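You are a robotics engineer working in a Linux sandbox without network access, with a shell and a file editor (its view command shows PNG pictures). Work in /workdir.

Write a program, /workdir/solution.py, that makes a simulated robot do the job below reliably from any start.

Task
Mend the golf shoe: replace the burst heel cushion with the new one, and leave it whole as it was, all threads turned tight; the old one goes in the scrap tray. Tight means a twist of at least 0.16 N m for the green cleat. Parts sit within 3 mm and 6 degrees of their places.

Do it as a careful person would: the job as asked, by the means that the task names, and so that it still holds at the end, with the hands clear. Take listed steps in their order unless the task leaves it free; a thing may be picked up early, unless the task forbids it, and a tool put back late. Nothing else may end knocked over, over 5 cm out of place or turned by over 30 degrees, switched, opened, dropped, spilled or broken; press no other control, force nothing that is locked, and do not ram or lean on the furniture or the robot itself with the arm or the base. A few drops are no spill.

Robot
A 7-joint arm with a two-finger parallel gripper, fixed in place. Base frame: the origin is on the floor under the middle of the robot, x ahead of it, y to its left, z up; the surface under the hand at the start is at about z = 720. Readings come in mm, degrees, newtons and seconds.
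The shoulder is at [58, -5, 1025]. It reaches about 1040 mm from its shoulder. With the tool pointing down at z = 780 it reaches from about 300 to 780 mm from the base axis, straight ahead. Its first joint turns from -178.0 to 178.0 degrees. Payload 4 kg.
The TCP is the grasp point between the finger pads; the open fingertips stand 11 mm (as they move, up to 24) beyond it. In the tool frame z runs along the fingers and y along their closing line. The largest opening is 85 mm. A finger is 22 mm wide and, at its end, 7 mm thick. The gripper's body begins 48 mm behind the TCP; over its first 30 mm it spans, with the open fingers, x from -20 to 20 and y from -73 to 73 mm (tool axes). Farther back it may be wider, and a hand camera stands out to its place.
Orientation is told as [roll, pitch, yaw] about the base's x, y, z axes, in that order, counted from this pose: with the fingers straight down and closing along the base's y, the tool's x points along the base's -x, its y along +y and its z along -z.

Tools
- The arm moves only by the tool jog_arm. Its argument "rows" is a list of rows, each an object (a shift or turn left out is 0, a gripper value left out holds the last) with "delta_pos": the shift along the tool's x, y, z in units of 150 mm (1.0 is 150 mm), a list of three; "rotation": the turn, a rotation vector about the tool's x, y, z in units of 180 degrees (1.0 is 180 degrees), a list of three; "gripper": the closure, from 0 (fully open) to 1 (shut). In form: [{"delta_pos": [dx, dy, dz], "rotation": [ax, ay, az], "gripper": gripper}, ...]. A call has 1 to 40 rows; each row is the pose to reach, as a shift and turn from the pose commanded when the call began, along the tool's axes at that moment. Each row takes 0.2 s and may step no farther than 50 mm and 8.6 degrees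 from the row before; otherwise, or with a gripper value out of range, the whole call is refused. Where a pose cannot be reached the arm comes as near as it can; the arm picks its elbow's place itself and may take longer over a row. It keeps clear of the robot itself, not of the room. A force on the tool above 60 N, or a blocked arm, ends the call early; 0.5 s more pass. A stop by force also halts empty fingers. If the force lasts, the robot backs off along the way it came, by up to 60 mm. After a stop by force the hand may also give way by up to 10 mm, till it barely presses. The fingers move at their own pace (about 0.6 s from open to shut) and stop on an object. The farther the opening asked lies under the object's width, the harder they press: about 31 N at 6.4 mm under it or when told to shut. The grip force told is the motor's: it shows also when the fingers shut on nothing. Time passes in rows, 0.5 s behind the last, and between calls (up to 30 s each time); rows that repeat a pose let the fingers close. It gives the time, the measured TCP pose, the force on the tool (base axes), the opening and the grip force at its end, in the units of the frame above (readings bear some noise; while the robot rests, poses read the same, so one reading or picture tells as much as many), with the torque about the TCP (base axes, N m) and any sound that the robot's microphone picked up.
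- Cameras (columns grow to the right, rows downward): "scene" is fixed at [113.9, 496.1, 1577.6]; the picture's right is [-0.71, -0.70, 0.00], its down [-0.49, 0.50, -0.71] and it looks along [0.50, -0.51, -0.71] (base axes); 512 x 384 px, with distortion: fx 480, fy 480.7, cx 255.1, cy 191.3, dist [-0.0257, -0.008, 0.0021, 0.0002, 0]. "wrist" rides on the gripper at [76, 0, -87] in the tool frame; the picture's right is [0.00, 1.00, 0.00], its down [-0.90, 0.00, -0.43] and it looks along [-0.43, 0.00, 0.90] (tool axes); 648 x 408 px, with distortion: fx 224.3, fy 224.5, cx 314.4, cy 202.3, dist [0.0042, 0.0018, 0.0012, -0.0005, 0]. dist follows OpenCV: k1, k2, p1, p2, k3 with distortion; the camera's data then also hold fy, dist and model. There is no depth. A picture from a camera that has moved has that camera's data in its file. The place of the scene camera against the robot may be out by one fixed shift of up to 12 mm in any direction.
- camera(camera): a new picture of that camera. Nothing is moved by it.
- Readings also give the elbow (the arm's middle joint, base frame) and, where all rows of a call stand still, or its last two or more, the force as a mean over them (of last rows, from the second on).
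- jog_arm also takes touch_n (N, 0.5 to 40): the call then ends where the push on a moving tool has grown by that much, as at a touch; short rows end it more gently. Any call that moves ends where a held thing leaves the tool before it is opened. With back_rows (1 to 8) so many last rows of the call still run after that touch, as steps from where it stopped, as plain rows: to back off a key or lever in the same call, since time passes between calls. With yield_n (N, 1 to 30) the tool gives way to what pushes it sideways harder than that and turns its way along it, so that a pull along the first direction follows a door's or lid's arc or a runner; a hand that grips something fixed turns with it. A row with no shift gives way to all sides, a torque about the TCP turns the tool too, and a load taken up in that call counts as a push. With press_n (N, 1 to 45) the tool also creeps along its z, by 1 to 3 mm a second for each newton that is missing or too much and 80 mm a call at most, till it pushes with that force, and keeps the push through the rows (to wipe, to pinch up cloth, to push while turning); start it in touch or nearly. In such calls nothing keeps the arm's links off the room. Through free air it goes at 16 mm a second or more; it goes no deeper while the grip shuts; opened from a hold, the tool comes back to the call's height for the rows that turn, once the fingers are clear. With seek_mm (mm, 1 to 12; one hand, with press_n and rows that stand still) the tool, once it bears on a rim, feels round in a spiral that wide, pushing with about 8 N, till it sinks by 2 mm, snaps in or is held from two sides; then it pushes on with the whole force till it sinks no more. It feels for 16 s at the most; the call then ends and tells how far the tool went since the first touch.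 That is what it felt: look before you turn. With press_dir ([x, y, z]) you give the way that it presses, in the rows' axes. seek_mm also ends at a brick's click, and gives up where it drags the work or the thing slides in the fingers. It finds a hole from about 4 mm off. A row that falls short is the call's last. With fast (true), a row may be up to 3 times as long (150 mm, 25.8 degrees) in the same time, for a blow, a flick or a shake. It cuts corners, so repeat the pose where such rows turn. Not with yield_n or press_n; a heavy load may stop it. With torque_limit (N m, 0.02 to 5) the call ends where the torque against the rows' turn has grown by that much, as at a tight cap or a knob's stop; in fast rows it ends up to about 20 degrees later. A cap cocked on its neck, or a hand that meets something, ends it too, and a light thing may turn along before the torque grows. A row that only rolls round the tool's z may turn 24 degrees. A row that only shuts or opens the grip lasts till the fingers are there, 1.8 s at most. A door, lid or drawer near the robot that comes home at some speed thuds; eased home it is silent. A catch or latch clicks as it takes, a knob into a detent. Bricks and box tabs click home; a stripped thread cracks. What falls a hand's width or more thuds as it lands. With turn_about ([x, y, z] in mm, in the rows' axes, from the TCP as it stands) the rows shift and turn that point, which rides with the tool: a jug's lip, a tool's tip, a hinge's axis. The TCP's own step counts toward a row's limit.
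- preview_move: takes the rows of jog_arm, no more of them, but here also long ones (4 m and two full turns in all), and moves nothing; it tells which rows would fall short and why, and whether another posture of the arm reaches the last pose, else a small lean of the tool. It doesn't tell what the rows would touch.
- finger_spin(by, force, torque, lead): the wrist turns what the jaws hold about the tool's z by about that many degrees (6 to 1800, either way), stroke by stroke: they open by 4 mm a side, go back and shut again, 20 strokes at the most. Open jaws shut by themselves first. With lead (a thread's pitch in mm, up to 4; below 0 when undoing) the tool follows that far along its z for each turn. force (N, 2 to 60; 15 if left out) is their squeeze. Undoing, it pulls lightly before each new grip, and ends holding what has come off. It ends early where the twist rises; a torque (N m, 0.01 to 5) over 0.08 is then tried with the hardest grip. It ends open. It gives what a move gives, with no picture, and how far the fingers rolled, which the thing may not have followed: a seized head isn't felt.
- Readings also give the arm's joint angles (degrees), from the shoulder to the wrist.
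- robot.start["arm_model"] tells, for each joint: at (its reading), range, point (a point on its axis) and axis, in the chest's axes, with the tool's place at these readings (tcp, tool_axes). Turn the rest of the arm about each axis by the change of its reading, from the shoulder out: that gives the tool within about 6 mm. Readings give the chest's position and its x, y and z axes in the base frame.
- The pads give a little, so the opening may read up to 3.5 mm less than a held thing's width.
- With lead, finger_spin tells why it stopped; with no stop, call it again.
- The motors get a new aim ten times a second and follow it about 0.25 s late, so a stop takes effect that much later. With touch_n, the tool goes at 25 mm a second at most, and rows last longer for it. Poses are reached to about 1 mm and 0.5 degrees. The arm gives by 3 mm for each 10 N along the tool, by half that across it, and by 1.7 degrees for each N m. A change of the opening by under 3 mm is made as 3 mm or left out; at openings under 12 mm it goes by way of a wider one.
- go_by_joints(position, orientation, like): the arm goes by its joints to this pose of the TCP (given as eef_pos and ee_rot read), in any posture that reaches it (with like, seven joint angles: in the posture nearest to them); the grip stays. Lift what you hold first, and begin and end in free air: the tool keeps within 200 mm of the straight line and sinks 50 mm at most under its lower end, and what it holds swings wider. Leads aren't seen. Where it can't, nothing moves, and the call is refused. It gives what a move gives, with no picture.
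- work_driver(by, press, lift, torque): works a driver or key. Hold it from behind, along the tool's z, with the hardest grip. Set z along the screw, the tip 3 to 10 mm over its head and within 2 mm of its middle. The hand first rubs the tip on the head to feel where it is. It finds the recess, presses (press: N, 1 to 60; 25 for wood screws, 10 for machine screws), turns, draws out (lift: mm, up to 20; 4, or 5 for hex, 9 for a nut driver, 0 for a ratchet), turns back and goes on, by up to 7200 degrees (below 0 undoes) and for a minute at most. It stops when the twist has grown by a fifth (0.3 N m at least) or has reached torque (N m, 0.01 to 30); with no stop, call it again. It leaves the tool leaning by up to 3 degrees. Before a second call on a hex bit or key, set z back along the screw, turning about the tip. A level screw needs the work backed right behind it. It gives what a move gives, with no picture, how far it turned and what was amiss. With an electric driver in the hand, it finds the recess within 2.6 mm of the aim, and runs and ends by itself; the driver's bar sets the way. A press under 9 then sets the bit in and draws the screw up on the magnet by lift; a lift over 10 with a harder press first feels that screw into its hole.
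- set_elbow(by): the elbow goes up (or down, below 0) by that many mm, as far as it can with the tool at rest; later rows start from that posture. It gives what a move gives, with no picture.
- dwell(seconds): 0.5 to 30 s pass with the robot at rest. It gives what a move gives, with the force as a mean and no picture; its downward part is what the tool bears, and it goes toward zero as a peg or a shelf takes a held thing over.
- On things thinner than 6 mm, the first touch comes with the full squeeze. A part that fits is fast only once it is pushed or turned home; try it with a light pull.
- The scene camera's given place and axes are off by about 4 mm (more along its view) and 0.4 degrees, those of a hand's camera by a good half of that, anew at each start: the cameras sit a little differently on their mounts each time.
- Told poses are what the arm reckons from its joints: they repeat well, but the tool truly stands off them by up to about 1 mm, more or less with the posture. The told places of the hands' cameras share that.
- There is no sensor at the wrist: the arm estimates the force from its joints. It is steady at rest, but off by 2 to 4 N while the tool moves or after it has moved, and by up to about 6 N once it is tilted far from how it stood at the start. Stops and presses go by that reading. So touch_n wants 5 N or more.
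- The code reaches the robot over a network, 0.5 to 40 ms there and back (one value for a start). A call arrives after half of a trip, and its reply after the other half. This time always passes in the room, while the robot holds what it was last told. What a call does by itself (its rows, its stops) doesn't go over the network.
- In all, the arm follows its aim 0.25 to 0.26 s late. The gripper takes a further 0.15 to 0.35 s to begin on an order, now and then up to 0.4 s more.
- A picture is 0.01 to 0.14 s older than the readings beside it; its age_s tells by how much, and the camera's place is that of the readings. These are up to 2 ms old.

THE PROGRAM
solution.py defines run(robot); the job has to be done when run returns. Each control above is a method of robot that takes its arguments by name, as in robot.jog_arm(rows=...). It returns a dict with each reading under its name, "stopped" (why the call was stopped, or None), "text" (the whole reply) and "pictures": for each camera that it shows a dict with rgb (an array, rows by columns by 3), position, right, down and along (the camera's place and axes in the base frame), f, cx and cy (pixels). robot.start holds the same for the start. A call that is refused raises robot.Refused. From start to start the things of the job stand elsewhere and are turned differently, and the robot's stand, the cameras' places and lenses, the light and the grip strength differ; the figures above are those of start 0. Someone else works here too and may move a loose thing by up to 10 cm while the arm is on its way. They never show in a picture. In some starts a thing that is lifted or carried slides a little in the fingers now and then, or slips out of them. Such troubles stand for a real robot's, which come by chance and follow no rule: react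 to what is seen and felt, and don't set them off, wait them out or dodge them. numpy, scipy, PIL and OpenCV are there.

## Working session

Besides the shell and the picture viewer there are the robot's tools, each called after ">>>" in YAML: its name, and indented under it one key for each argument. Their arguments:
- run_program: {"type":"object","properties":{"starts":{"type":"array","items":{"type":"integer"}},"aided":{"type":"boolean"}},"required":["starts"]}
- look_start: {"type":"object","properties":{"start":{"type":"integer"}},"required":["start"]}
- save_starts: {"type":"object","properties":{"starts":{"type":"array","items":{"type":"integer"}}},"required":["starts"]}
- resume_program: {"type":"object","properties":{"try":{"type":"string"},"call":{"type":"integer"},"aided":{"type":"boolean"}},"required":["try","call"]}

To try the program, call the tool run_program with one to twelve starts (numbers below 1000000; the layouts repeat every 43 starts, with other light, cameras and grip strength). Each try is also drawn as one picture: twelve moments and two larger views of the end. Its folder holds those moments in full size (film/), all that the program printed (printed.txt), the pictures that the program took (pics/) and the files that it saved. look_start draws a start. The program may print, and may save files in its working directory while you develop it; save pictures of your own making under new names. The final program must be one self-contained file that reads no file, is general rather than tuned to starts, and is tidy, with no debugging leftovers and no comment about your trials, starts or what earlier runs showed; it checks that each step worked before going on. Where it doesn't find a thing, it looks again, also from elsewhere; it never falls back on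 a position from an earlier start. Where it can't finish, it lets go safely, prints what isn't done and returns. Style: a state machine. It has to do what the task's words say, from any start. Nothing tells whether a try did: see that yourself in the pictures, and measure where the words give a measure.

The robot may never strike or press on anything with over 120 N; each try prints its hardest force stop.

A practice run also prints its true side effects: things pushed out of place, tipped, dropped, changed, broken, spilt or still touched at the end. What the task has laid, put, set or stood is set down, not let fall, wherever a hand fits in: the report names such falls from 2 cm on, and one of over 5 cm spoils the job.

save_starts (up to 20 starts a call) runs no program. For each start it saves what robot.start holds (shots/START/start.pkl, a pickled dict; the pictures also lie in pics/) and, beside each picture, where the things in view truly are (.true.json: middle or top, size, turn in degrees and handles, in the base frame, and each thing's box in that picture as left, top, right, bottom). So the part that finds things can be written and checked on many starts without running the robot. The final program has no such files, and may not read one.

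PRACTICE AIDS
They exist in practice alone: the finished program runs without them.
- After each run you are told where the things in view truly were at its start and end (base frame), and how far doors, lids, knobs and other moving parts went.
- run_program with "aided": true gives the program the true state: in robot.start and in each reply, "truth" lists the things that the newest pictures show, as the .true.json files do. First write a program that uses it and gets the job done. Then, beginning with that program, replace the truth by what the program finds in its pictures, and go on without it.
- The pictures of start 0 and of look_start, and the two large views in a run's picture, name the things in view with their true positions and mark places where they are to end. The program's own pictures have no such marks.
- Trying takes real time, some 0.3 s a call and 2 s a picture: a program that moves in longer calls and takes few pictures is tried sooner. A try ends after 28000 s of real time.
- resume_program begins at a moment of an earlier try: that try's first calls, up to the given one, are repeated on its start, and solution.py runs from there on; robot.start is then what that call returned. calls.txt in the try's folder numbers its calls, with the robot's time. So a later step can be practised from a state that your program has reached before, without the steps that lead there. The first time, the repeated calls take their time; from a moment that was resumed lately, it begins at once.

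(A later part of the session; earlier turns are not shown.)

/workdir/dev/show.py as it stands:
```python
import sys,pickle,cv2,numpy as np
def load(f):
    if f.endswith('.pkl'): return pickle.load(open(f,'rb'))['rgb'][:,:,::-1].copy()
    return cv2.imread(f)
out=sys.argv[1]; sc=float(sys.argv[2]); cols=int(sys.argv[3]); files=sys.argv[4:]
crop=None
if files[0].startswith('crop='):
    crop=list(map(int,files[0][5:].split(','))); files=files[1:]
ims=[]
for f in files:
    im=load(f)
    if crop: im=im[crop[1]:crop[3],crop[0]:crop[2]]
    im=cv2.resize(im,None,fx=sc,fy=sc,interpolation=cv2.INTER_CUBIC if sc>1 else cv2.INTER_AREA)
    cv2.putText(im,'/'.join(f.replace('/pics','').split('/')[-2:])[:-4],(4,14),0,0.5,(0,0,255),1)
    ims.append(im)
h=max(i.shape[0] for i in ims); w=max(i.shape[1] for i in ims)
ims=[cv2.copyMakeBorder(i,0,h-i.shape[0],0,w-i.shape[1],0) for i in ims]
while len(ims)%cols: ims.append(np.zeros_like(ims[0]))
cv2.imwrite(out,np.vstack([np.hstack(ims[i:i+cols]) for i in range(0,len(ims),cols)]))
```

```bash
cd /workdir; python3 dev/show.py /tmp/a.png 1.0 3 runs/010_start0/{o1,k1,k2,k3,k4,n0}.pkl runs/010_start3/{o1,k1,k2,k3,k4,n0}.pkl; cat tab.py; python3 tab.py
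```

```text
import json,pickle
for s in range(40):
    t=json.load(open(f'shots/{s}/pics/000_scene.true.json'))['things']
    d=pickle.load(open(f'shots/{s}/start.pkl','rb'))
    o=[]
    for x in t:
        if x['name']=='green cleat': continue
        o.append(f"{x['name'].split()[-1]} {[int(v) for v in x.get('centre',x.get('top'))]} {x.get('size') if x['name'].split()[-1] in('cushion','wedge','plate') else ''} y{x['yaw']}")
    print(s,' | '.join(o), 'ncleat',sum(x['name']=='green cleat' for x in t))
    print('     eef',d['eef_pos'],d['ee_rot'],'cam',d['pictures']['scene']['position'],d['pictures']['scene']['f'],d['pictures']['wrist']['f'], d['chest position'])
0 cushion [642, -120, 738] [36.0, 34.0, 16.0] y-132.0 | wedge [634, 116, 868] [93.0, 58.0, 14.0] y-90.0 | plate [634, 94, 881] [136.0, 58.0, 12.0] y-90.0 | tread [634, 116, 882]  y-90.0 | tray [658, 350, 734]  y-90.0 ncleat 5
     eef [386.0, -249.8, 1134.8] [0.0, 0.0, 0.0] cam [ 113.9  496.1 1577.6] 480.0 224.3 [-0.1, 0.0, 1024.9]
1 cushion [609, -248, 738] [36.0, 34.0, 16.0] y176.0 | wedge [634, 16, 868] [93.0, 58.0, 14.0] y-90.0 | plate [634, -6, 881] [136.0, 58.0, 12.0] y-90.0 | tread [634, 16, 882]  y-90.0 | tray [658, 250, 734]  y-90.0 ncleat 5
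     eef [263.5, -269.1, 1174.9] [0.0, 0.0, 0.1] cam [ 246.8  393.3 1719.1] 452.5 224.3 [-0.0, -0.0, 1024.8]
2 cushion [726, -102, 738] [36.0, 34.0, 16.0] y-54.0 | wedge [684, 166, 868] [93.0, 58.0, 14.0] y-90.0 | plate [684, 144, 881] [136.0, 58.0, 12.0] y-90.0 | tread [684, 166, 882]  y-90.0 | tray [708, 400, 734]  y-90.0 ncleat 5
     eef [444.9, -310.9, 1091.8] [0.1, -0.1, 0.0] cam [ 281.4  549.1 1655.6] 455.0 224.3 [-0.1, 0.1, 1024.8]
3 cushion [669, -320, 738] [36.0, 34.0, 16.0] y36.0 | wedge [634, -84, 868] [93.0, 58.0, 14.0] y-90.0 | plate [634, -106, 881] [136.0, 58.0, 12.0] y-90.0 | tread [634, -84, 882]  y-90.0 | tray [658, 150, 734]  y-90.0 ncleat 5
     eef [371.1, 62.7, 1151.9] [0.0, 0.0, 0.0] cam [ 227.1 -699.2 1645.6] 466.3 224.3 [0.2, 0.0, 1024.9]
4 cushion [669, -54, 738] [36.0, 34.0, 16.0] y-132.0 | wedge [684, 166, 868] [93.0, 58.0, 14.0] y-90.0 | plate [684, 144, 881] [136.0, 58.0, 12.0] y-90.0 | tread [684, 166, 882]  y-90.0 | tray [708, 400, 734]  y-90.0 ncleat 5
     eef [288.9, 357.7, 1089.1] [0.0, 0.0, 0.0] cam [ 318.1 -476.6 1724.7] 499.1 224.3 [-0.2, 0.0, 1024.9]
5 cushion [554, -215, 738] [36.0, 34.0, 16.0] y7.0 | wedge [634, 16, 868] [93.0, 58.0, 14.0] y-90.0 | plate [634, -6, 881] [136.0, 58.0, 12.0] y-90.0 | tread [634, 16, 882]  y-90.0 | tray [658, 250, 734]  y-90.0 | shoe [633, -49, 813]  y-90.0 ncleat 5
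     eef [375.5, 10.5, 1163.1] [-0.1, 0.1, 0.0] cam [ 183.3  524.2 1566.5] 462.9 224.3 [-0.1, -0.1, 1024.9]
6 cushion [628, -244, 738] [36.0, 34.0, 16.0] y-29.0 | wedge [684, 16, 868] [93.0, 58.0, 14.0] y-90.0 | plate [684, -6, 881] [136.0, 58.0, 12.0] y-90.0 | tread [684, 16, 882]  y-90.0 | tray [708, 250, 734]  y-90.0 ncleat 5
     eef [395.4, 234.5, 1130.0] [0.0, -0.1, 0.0] cam [ 224.3 -618.4 1602.9] 471.4 224.3 [-0.1, 0.0, 1024.7]
7 cushion [664, -17, 738] [36.0, 34.0, 16.0] y-145.0 | wedge [634, 216, 868] [93.0, 58.0, 14.0] y-90.0 | plate [634, 194, 881] [136.0, 58.0, 12.0] y-90.0 | tread [634, 216, 882]  y-90.0 | tray [658, 450, 734]  y-90.0 | shoe [633, 151, 813]  y-90.0 ncleat 5
     eef [364.3, 94.4, 1157.7] [0.0, 0.0, 0.0] cam [ 178.6 -526.6 1997.5] 499.1 224.3 [0.0, -0.0, 1024.9]
8 cushion [652, -316, 738] [36.0, 34.0, 16.0] y-105.0 | wedge [684, -34, 868] [93.0, 58.0, 14.0] y-90.0 | plate [684, -56, 881] [136.0, 58.0, 12.0] y-90.0 | tread [684, -34, 882]  y-90.0 | tray [708, 200, 734]  y-90.0 | shoe [683, -99, 813]  y-90.0 | board [648, -100, 725]  y-90.0 ncleat 5
     eef [430.2, -295.8, 1055.8] [0.0, 0.0, 0.0] cam [ -34.1  727.1 1629.5] 499.1 224.3 [-0.1, -0.0, 1024.7]
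9 cushion [586, -391, 738] [36.0, 34.0, 16.0] y103.0 | wedge [634, -134, 868] [93.0, 58.0, 14.0] y-90.0 | plate [634, -156, 881] [136.0, 58.0, 12.0] y-90.0 | tread [634, -134, 882]  y-90.0 | tray [658, 100, 734]  y-90.0 ncleat 5
     eef [267.4, -264.7, 1112.2] [0.0, 0.0, 0.0] cam [ 272.6 -994.2 1412.6] 499.1 224.3 [-0.1, 0.0, 1024.7]
10 cushion [664, -374, 738] [36.0, 34.0, 16.0] y-148.0 | wedge [634, -84, 868] [93.0, 58.0, 14.0] y-90.0 | plate [634, -106, 881] [136.0, 58.0, 12.0] y-90.0 | tread [634, -84, 882]  y-90.0 | tray [658, 150, 734]  y-90.0 | shoe [633, -149, 813]  y-90.0 ncleat 5
     eef [431.2, -158.6, 1148.3] [0.1, 0.0, -0.1] cam [ 399.7 -806.1 1603.9] 443.9 224.3 [-0.1, 0.0, 1024.8]
11 cushion [660, -296, 738] [36.0, 34.0, 16.0] y150.0 | wedge [684, -34, 868] [93.0, 58.0, 14.0] y-90.0 | plate [684, -56, 881] [136.0, 58.0, 12.0] y-90.0 | tread [684, -34, 882]  y-90.0 | tray [708, 200, 734]  y-90.0 | shoe [683, -99, 813]  y-90.0 | board [648, -100, 725]  y-90.0 ncleat 5
     eef [456.9, 51.1, 1094.3] [0.0, 0.0, 0.0] cam [ 341.4 -675.3 1664.4] 485.9 224.3 [-0.0, 0.1, 1024.7]
12 cushion [582, -325, 738] [36.0, 34.0, 16.0] y177.0 | wedge [634, -84, 868] [93.0, 58.0, 14.0] y-90.0 | plate [634, -106, 881] [136.0, 58.0, 12.0] y-90.0 | tread [634, -84, 882]  y-90.0 | tray [658, 150, 734]  y-90.0 | shoe [633, -149, 813]  y-90.0 ncleat 5
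     eef [390.0, -243.3, 1139.4] [0.0, 0.0, 0.0] cam [ 357.6 -701.6 1722.1] 499.1 224.3 [0.0, -0.0, 1024.8]
13 cushion [636, -122, 738] [36.0, 34.0, 16.0] y19.0 | wedge [634, 116, 868] [93.0, 58.0, 14.0] y-90.0 | plate [634, 94, 881] [136.0, 58.0, 12.0] y-90.0 | tread [634, 116, 882]  y-90.0 | tray [658, 350, 734]  y-90.0 ncleat 5
     eef [261.8, 270.4, 1148.6] [0.0, 0.0, 0.0] cam [ 268.5 -539.5 1691.5] 499.1 224.3 [-0.1, -0.1, 1024.8]
14 cushion [704, -121, 738] [36.0, 34.0, 16.0] y-58.0 | wedge [634, 116, 868] [93.0, 58.0, 14.0] y-90.0 | plate [634, 94, 881] [136.0, 58.0, 12.0] y-90.0 | tread [634, 116, 882]  y-90.0 | tray [658, 350, 734]  y-90.0 ncleat 5
     eef [283.0, 247.1, 1117.6] [0.0, 0.1, 0.0] cam [ 110.8 -496.8 1572. ] 482.2 224.3 [0.0, 0.0, 1024.9]
15 cushion [560, -251, 738] [36.0, 34.0, 16.0] y178.0 | wedge [634, 16, 868] [93.0, 58.0, 14.0] y-90.0 | plate [634, -6, 881] [136.0, 58.0, 12.0] y-90.0 | tread [634, 16, 882]  y-90.0 | tray [658, 250, 734]  y-90.0 | shoe [633, -49, 813]  y-90.0 | board [598, -50, 725]  y-90.0 ncleat 5
     eef [454.3, -70.8, 1123.1] [0.0, 0.0, 0.1] cam [  87.2 -767.7 1432.4] 471.8 224.3 [-0.0, 0.0, 1024.8]
16 cushion [575, -242, 738] [36.0, 34.0, 16.0] y-122.0 | wedge [634, 16, 868] [93.0, 58.0, 14.0] y-90.0 | plate [634, -6, 881] [136.0, 58.0, 12.0] y-90.0 | tread [634, 16, 882]  y-90.0 | tray [658, 250, 734]  y-90.0 | shoe [633, -49, 813]  y-90.0 ncleat 5
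     eef [437.8, -321.7, 1078.6] [0.0, -0.1, 0.1] cam [ 280.7  -70.6 1848.5] 498.5 224.3 [0.0, 0.0, 1024.8]
17 cushion [675, 30, 738] [36.0, 34.0, 16.0] y68.0 | wedge [684, 266, 868] [93.0, 58.0, 14.0] y-90.0 | plate [684, 244, 881] [136.0, 58.0, 12.0] y-90.0 | tread [684, 266, 882]  y-90.0 | tray [708, 500, 734]  y-90.0 ncleat 5
     eef [459.2, -42.5, 1112.9] [0.1, 0.0, -0.1] cam [ 132.3  675.8 1533.3] 486.4 224.3 [-0.0, -0.2, 1024.7]
18 cushion [626, -129, 738] [36.0, 34.0, 16.0] y66.0 | wedge [634, 116, 868] [93.0, 58.0, 14.0] y-90.0 | plate [634, 94, 881] [136.0, 58.0, 12.0] y-90.0 | tread [634, 116, 882]  y-90.0 | tray [658, 350, 734]  y-90.0 ncleat 5
     eef [265.4, 266.6, 1149.1] [0.0, 0.0, 0.1] cam [ 202.1 -458.1 1722.9] 477.9 224.3 [0.1, 0.0, 1024.8]
19 cushion [656, -288, 738] [36.0, 34.0, 16.0] y-34.0 | wedge [684, -34, 868] [93.0, 58.0, 14.0] y-90.0 | plate [684, -56, 881] [136.0, 58.0, 12.0] y-90.0 | tread [684, -34, 882]  y-90.0 | tray [708, 200, 734]  y-90.0 | shoe [683, -99, 813]  y-90.0 ncleat 5
     eef [430.0, 11.8, 1127.3] [0.0, 0.0, 0.0] cam [  62.3 -963.7 1694.5] 499.1 224.3 [-0.2, -0.1, 1024.8]
20 cushion [637, -353, 738] [36.0, 34.0, 16.0] y-176.0 | wedge [634, -84, 868] [93.0, 58.0, 14.0] y-90.0 | plate [634, -106, 881] [136.0, 58.0, 12.0] y-90.0 | tread [634, -84, 882]  y-90.0 | tray [658, 150, 734]  y-90.0 ncleat 5
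     eef [358.5, 114.0, 1174.8] [0.0, 0.0, 0.0] cam [ 151.9 -833.4 1486.6] 470.6 224.3 [-0.1, 0.1, 1024.6]
21 cushion [638, -271, 738] [36.0, 34.0, 16.0] y113.0 | wedge [684, 16, 868] [93.0, 58.0, 14.0] y-90.0 | plate [684, -6, 881] [136.0, 58.0, 12.0] y-90.0 | tread [684, 16, 882]  y-90.0 | tray [708, 250, 734]  y-90.0 ncleat 5
     eef [285.2, 245.0, 1137.5] [0.0, 0.0, -0.1] cam [ 149.7 -767.7 1431.1] 499.1 224.3 [0.0, 0.0, 1024.7]
22 cushion [700, -117, 738] [36.0, 34.0, 16.0] y55.0 | wedge [634, 116, 868] [93.0, 58.0, 14.0] y-90.0 | plate [634, 94, 881] [136.0, 58.0, 12.0] y-90.0 | tread [634, 116, 882]  y-90.0 | tray [658, 350, 734]  y-90.0 | shoe [633, 51, 813]  y-90.0 ncleat 5
     eef [374.4, 44.3, 1170.5] [0.4, 0.0, 0.2] cam [ 196.7 -513.9 1563.6] 482.7 224.3 [-0.1, 0.1, 1024.8]
23 cushion [675, -108, 738] [36.0, 34.0, 16.0] y24.0 | wedge [634, 116, 868] [93.0, 58.0, 14.0] y-90.0 | plate [634, 94, 881] [136.0, 58.0, 12.0] y-90.0 | tread [634, 116, 882]  y-90.0 | tray [658, 350, 734]  y-90.0 ncleat 5
     eef [341.1, 289.7, 1114.2] [0.1, 0.0, 0.0] cam [  26.5 -749.8 1777.6] 499.1 224.3 [0.1, 0.0, 1024.7]
24 cushion [672, -395, 738] [36.0, 34.0, 16.0] y35.0 | wedge [684, -134, 868] [93.0, 58.0, 14.0] y-90.0 | plate [684, -156, 881] [136.0, 58.0, 12.0] y-90.0 | tread [684, -134, 882]  y-90.0 | tray [708, 100, 734]  y-90.0 ncleat 5
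     eef [375.6, 30.4, 1148.8] [0.0, -0.1, -0.1] cam [ 330.5 -955.9 1506.5] 491.6 224.3 [0.0, 0.2, 1024.9]
25 cushion [682, -313, 738] [36.0, 34.0, 16.0] y146.0 | wedge [684, -34, 868] [93.0, 58.0, 14.0] y-90.0 | plate [684, -56, 881] [136.0, 58.0, 12.0] y-90.0 | tread [684, -34, 882]  y-90.0 | tray [708, 200, 734]  y-90.0 | shoe [683, -99, 813]  y-90.0 ncleat 5
     eef [422.5, -181.3, 1110.8] [-0.1, -0.1, -0.1] cam [ 433.6 -714.6 1647.3] 471.3 224.3 [-0.0, -0.1, 1024.6]
26 cushion [412, -500, 738] [36.0, 34.0, 16.0] y-22.0 | wedge [601, -366, 868] [93.0, 58.0, 14.0] y-135.0 | plate [586, -382, 881] [136.0, 58.0, 12.0] y-135.0 | tread [601, -366, 882]  y-135.0 | tray [784, -217, 734]  y-135.0 ncleat 5
     eef [457.4, 52.2, 1114.1] [0.0, 0.0, 0.0] cam [-111.3 -448.7 1717.3] 410.5 224.3 [-0.0, -0.0, 1024.7]
27 cushion [566, -367, 738] [36.0, 34.0, 16.0] y-117.0 | wedge [634, -134, 868] [93.0, 58.0, 14.0] y-90.0 | plate [634, -156, 881] [136.0, 58.0, 12.0] y-90.0 | tread [634, -134, 882]  y-90.0 | tray [658, 100, 734]  y-90.0 | tray [658, 100, 742]  y-90.0 | shoe [633, -199, 813]  y-90.0 ncleat 5
     eef [526.1, 134.0, 1081.2] [0.0, 0.0, 0.0] cam [ 199.8 -821.5 1549.7] 499.1 224.3 [0.0, -0.0, 1024.9]
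28 cushion [653, -9, 738] [36.0, 34.0, 16.0] y-178.0 | wedge [634, 216, 868] [93.0, 58.0, 14.0] y-90.0 | plate [634, 194, 881] [136.0, 58.0, 12.0] y-90.0 | tread [634, 216, 882]  y-90.0 | tray [658, 450, 734]  y-90.0 ncleat 5
     eef [355.0, 292.3, 1162.4] [0.0, 0.0, 0.0] cam [ 208.5 -489.1 1588. ] 478.1 224.3 [0.3, 0.1, 1024.8]
29 cushion [592, -262, 738] [36.0, 34.0, 16.0] y-25.0 | wedge [634, 16, 868] [93.0, 58.0, 14.0] y-90.0 | plate [634, -6, 881] [136.0, 58.0, 12.0] y-90.0 | tread [634, 16, 882]  y-90.0 | tray [658, 250, 734]  y-90.0 | shoe [633, -49, 813]  y-90.0 ncleat 5
     eef [435.6, -147.1, 1138.5] [0.0, -0.1, -0.1] cam [ -54.5  790.9 1635.4] 499.1 224.3 [0.1, -0.0, 1024.9]
30 cushion [607, -263, 738] [36.0, 34.0, 16.0] y78.0 | wedge [684, -34, 868] [93.0, 58.0, 14.0] y-90.0 | plate [684, -56, 881] [136.0, 58.0, 12.0] y-90.0 | tread [684, -34, 882]  y-90.0 | tray [708, 200, 734]  y-90.0 | shoe [683, -99, 813]  y-90.0 ncleat 5
     eef [449.2, 98.6, 1127.4] [0.1, -0.1, 0.0] cam [ 316.1  593.5 1455.9] 424.6 224.3 [-0.1, -0.1, 1024.7]
31 cushion [691, -475, 738] [36.0, 34.0, 16.0] y113.0 | wedge [684, -184, 868] [93.0, 58.0, 14.0] y-90.0 | plate [684, -206, 881] [136.0, 58.0, 12.0] y-90.0 | tread [684, -184, 882]  y-90.0 | tray [708, 50, 734]  y-90.0 ncleat 5
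     eef [270.1, -262.2, 1146.8] [0.0, -0.1, -0.1] cam [  124.6 -1009.4  1457. ] 499.1 224.3 [-0.0, 0.2, 1025.0]
32 cushion [617, -234, 738] [36.0, 34.0, 16.0] y144.0 | wedge [634, 16, 868] [93.0, 58.0, 14.0] y-90.0 | plate [634, -6, 881] [136.0, 58.0, 12.0] y-90.0 | tread [634, 16, 882]  y-90.0 | tray [658, 250, 734]  y-90.0 | shoe [633, -49, 813]  y-90.0 | board [598, -50, 725]  y-90.0 ncleat 5
     eef [458.6, 33.1, 1100.6] [0.0, 0.0, 0.0] cam [ 186.4 -687.7 1510.7] 482.8 224.3 [-0.1, 0.1, 1024.7]
33 cushion [701, -121, 738] [36.0, 34.0, 16.0] y135.0 | wedge [634, 116, 868] [93.0, 58.0, 14.0] y-90.0 | plate [634, 94, 881] [136.0, 58.0, 12.0] y-90.0 | tread [634, 116, 882]  y-90.0 | tray [658, 350, 734]  y-90.0 | shoe [633, 51, 813]  y-90.0 | board [598, 50, 725]  y-90.0 ncleat 5
     eef [455.4, 68.7, 1116.6] [0.0, -0.1, 0.1] cam [ 238.  -665.6 1935.4] 499.1 224.3 [-0.1, -0.1, 1024.9]
34 cushion [619, -284, 738] [36.0, 34.0, 16.0] y26.0 | wedge [634, -34, 868] [93.0, 58.0, 14.0] y-90.0 | plate [634, -56, 881] [136.0, 58.0, 12.0] y-90.0 | tread [634, -34, 882]  y-90.0 | tray [658, 200, 734]  y-90.0 | shoe [633, -99, 813]  y-90.0 ncleat 5
     eef [375.9, 24.3, 1132.5] [0.0, 0.0, 0.0] cam [ 226.3  561.8 1443.7] 435.0 224.3 [-0.2, 0.0, 1024.8]
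35 cushion [710, -316, 738] [36.0, 34.0, 16.0] y117.0 | wedge [684, -34, 868] [93.0, 58.0, 14.0] y-90.0 | plate [684, -56, 881] [136.0, 58.0, 12.0] y-90.0 | tread [684, -34, 882]  y-90.0 | tray [708, 200, 734]  y-90.0 ncleat 5
     eef [333.9, -301.4, 1124.3] [0.0, 0.0, 0.0] cam [ 272.2  439.1 1630.5] 478.8 224.3 [-0.1, -0.2, 1024.9]
36 cushion [664, 79, 738] [36.0, 34.0, 16.0] y-62.0 | wedge [634, 316, 868] [93.0, 58.0, 14.0] y-90.0 | plate [634, 294, 881] [136.0, 58.0, 12.0] y-90.0 | tread [634, 316, 882]  y-90.0 | tray [658, 550, 734]  y-90.0 ncleat 5
     eef [196.3, 320.5, 1149.7] [0.0, 0.0, 0.0] cam [  74.6 -409.5 1534.1] 499.1 224.3 [0.1, -0.2, 1024.5]
37 cushion [659, -116, 738] [36.0, 34.0, 16.0] y62.0 | wedge [634, 116, 868] [93.0, 58.0, 14.0] y-90.0 | plate [634, 94, 881] [136.0, 58.0, 12.0] y-90.0 | tread [634, 116, 882]  y-90.0 | tray [658, 350, 734]  y-90.0 ncleat 5
     eef [409.5, -209.6, 1155.0] [0.0, 0.0, 0.0] cam [  62.7  555.1 1488.4] 477.1 224.3 [0.2, 0.0, 1024.7]
38 cushion [667, -307, 738] [36.0, 34.0, 16.0] y97.0 | wedge [684, -34, 868] [93.0, 58.0, 14.0] y-90.0 | plate [684, -56, 881] [136.0, 58.0, 12.0] y-90.0 | tread [684, -34, 882]  y-90.0 | tray [708, 200, 734]  y-90.0 ncleat 5
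     eef [376.1, 20.3, 1126.6] [-0.1, 0.0, 0.1] cam [  36.3 -697.4 1420.9] 461.2 224.3 [-0.1, -0.1, 1024.7]
39 cushion [626, -329, 738] [36.0, 34.0, 16.0] y179.0 | wedge [634, -84, 868] [93.0, 58.0, 14.0] y-90.0 | plate [634, -106, 881] [136.0, 58.0, 12.0] y-90.0 | tread [634, -84, 882]  y-90.0 | tray [658, 150, 734]  y-90.0 ncleat 5
     eef [229.4, -297.8, 1120.7] [0.0, 0.0, 0.1] cam [  81.5  538.8 1408.3] 488.4 224.3 [0.1, 0.2, 1024.8]
```

View /tmp/a.png

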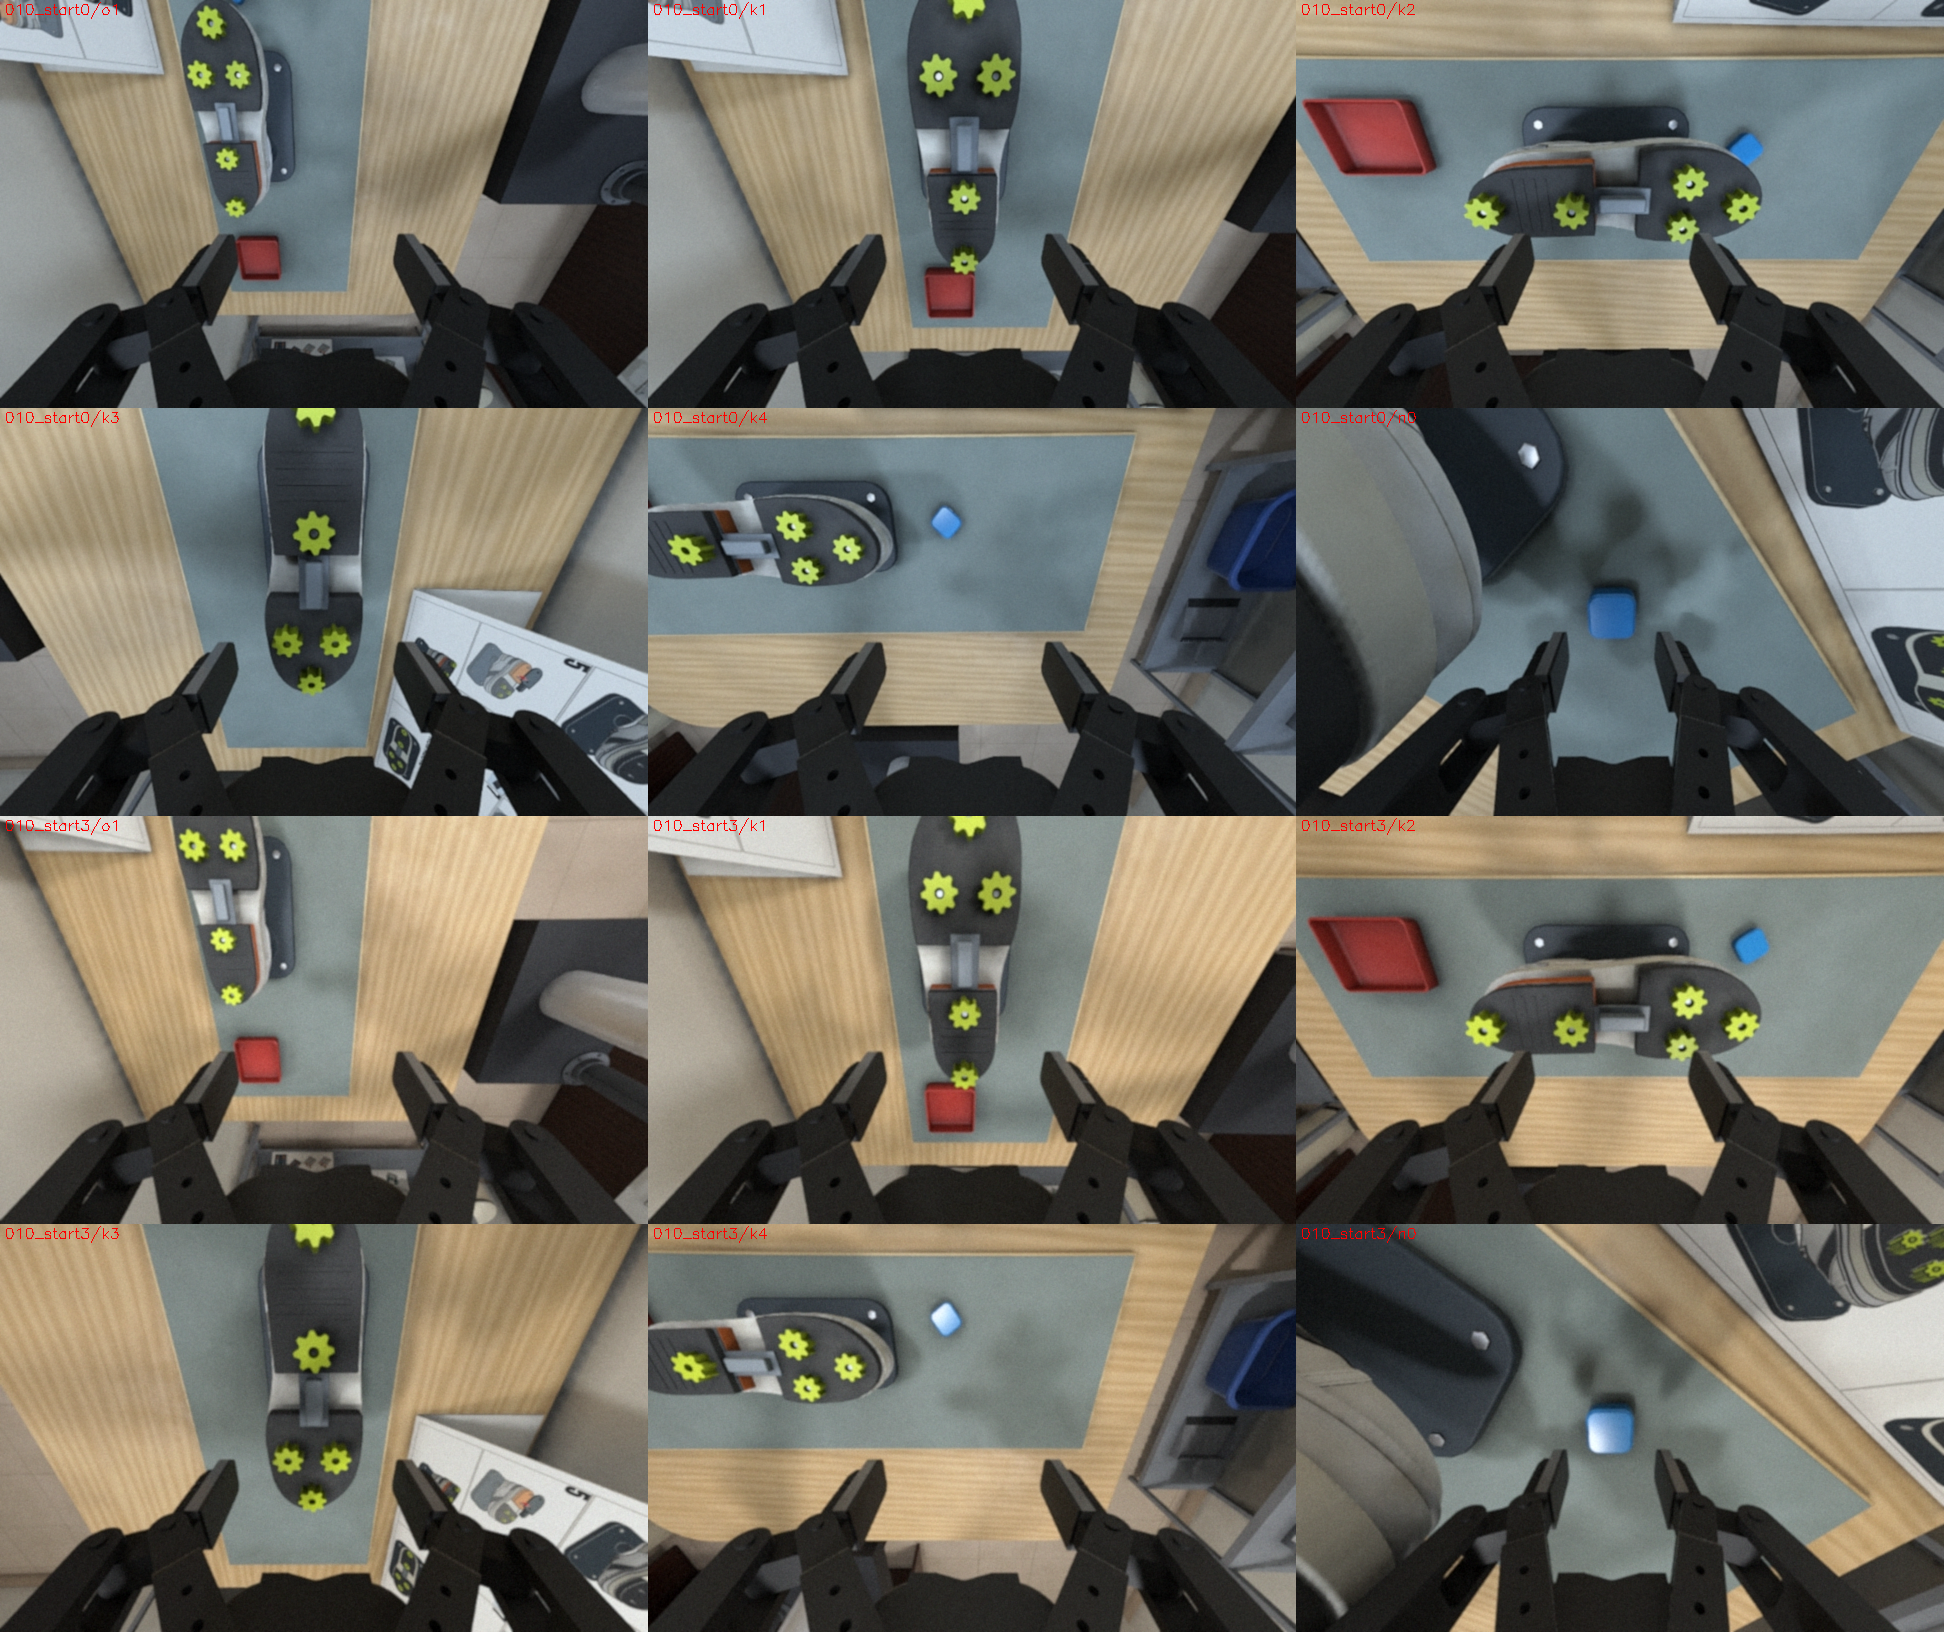

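```bash
cd /workdir; ls runs/00[4-9]*/*.pkl | tr '\n' ' '; python3 dev/show.py /tmp/a.png 1.0 3 runs/007_start0/*.pkl | head; python3 dev/show.py /tmp/b.png 1.0 3 runs/008_start0/*.pkl runs/009_start0/*.pkl
```

```text
runs/004_start0/a1.pkl runs/004_start0/a2.pkl runs/004_start0/a3.pkl runs/004_start0/a4.pkl runs/004_start0/a5.pkl runs/004_start0/a6.pkl runs/004_start0/a7.pkl runs/004_start0/a8.pkl runs/005_start0/b1.pkl runs/005_start0/b2.pkl runs/005_start0/b3.pkl runs/005_start0/b4.pkl runs/005_start0/b5.pkl runs/005_start0/b6.pkl runs/005_start0/closed.pkl runs/005_start0/w24.pkl runs/005_start0/w40.pkl runs/006_start0/c0.pkl runs/006_start0/c1.pkl runs/006_start0/c2.pkl runs/006_start0/c3.pkl runs/006_start0/c4.pkl runs/006_start0/c5.pkl runs/006_start0/c6.pkl runs/006_start0/c7.pkl runs/007_start0/d0.pkl runs/007_start0/d1.pkl runs/007_start0/d2.pkl runs/007_start0/d3.pkl runs/007_start0/d4.pkl runs/007_start0/d5.pkl runs/007_start0/d6.pkl runs/007_start0/d7.pkl runs/007_start0/d8.pkl runs/007_start0/d9.pkl runs/008_start0/e0.pkl runs/008_start0/e4.pkl runs/008_start0/e4s.pkl runs/008_start0/e5.pkl runs/008_start0/e6.pkl runs/008_start0/e7.pkl runs/008_start0/e8.pkl runs/008_start0/e9.pkl runs/009_start0/f0.pkl runs/009_start0/f1.pkl runs/009_start0/f2.pkl runs/009_start0/f3.pkl runs/009_start0/f4.pkl runs/009_start0/f5.pkl runs/009_start0/f6.pkl runs/009_start0/f7.pkl runs/009_start0/f8.pkl runs/009_start0/f9.pkl runs/009_start0/g0.pkl runs/009_start0/g1.pkl runs/009_start0/g2.pkl runs/009_start0/g3.pkl runs/009_start0/g4.pkl runs/009_start0/g5.pkl runs/009_start0/h0.pkl runs/009_start0/h1.pkl runs/009_start0/h10.pkl runs/009_start0/h2.pkl runs/009_start0/h3.pkl runs/009_start0/h4.pkl runs/009_start0/h5.pkl runs/009_start0/h6.pkl runs/009_start0/h7.pkl runs/009_start0/h8.pkl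 runs/009_start0/h9.pkl runs/009_start0/tmp.pkl 
```

View /tmp/b.png

```text
read_image /tmp/b.png failed: ret.returncode=1, ret.stderr=b'convert: the picture is 1944x4896 pixels; each side may be at most 4096\n'
```

```bash
cd /workdir; python3 dev/show.py /tmp/b.png 1.0 3 runs/007_start0/d{0,1,2}.pkl runs/008_start0/e{5,6,7}.pkl runs/009_start0/{f0,f3,f6,g0,h0,h5}.pkl
```

```text
(no output)
```

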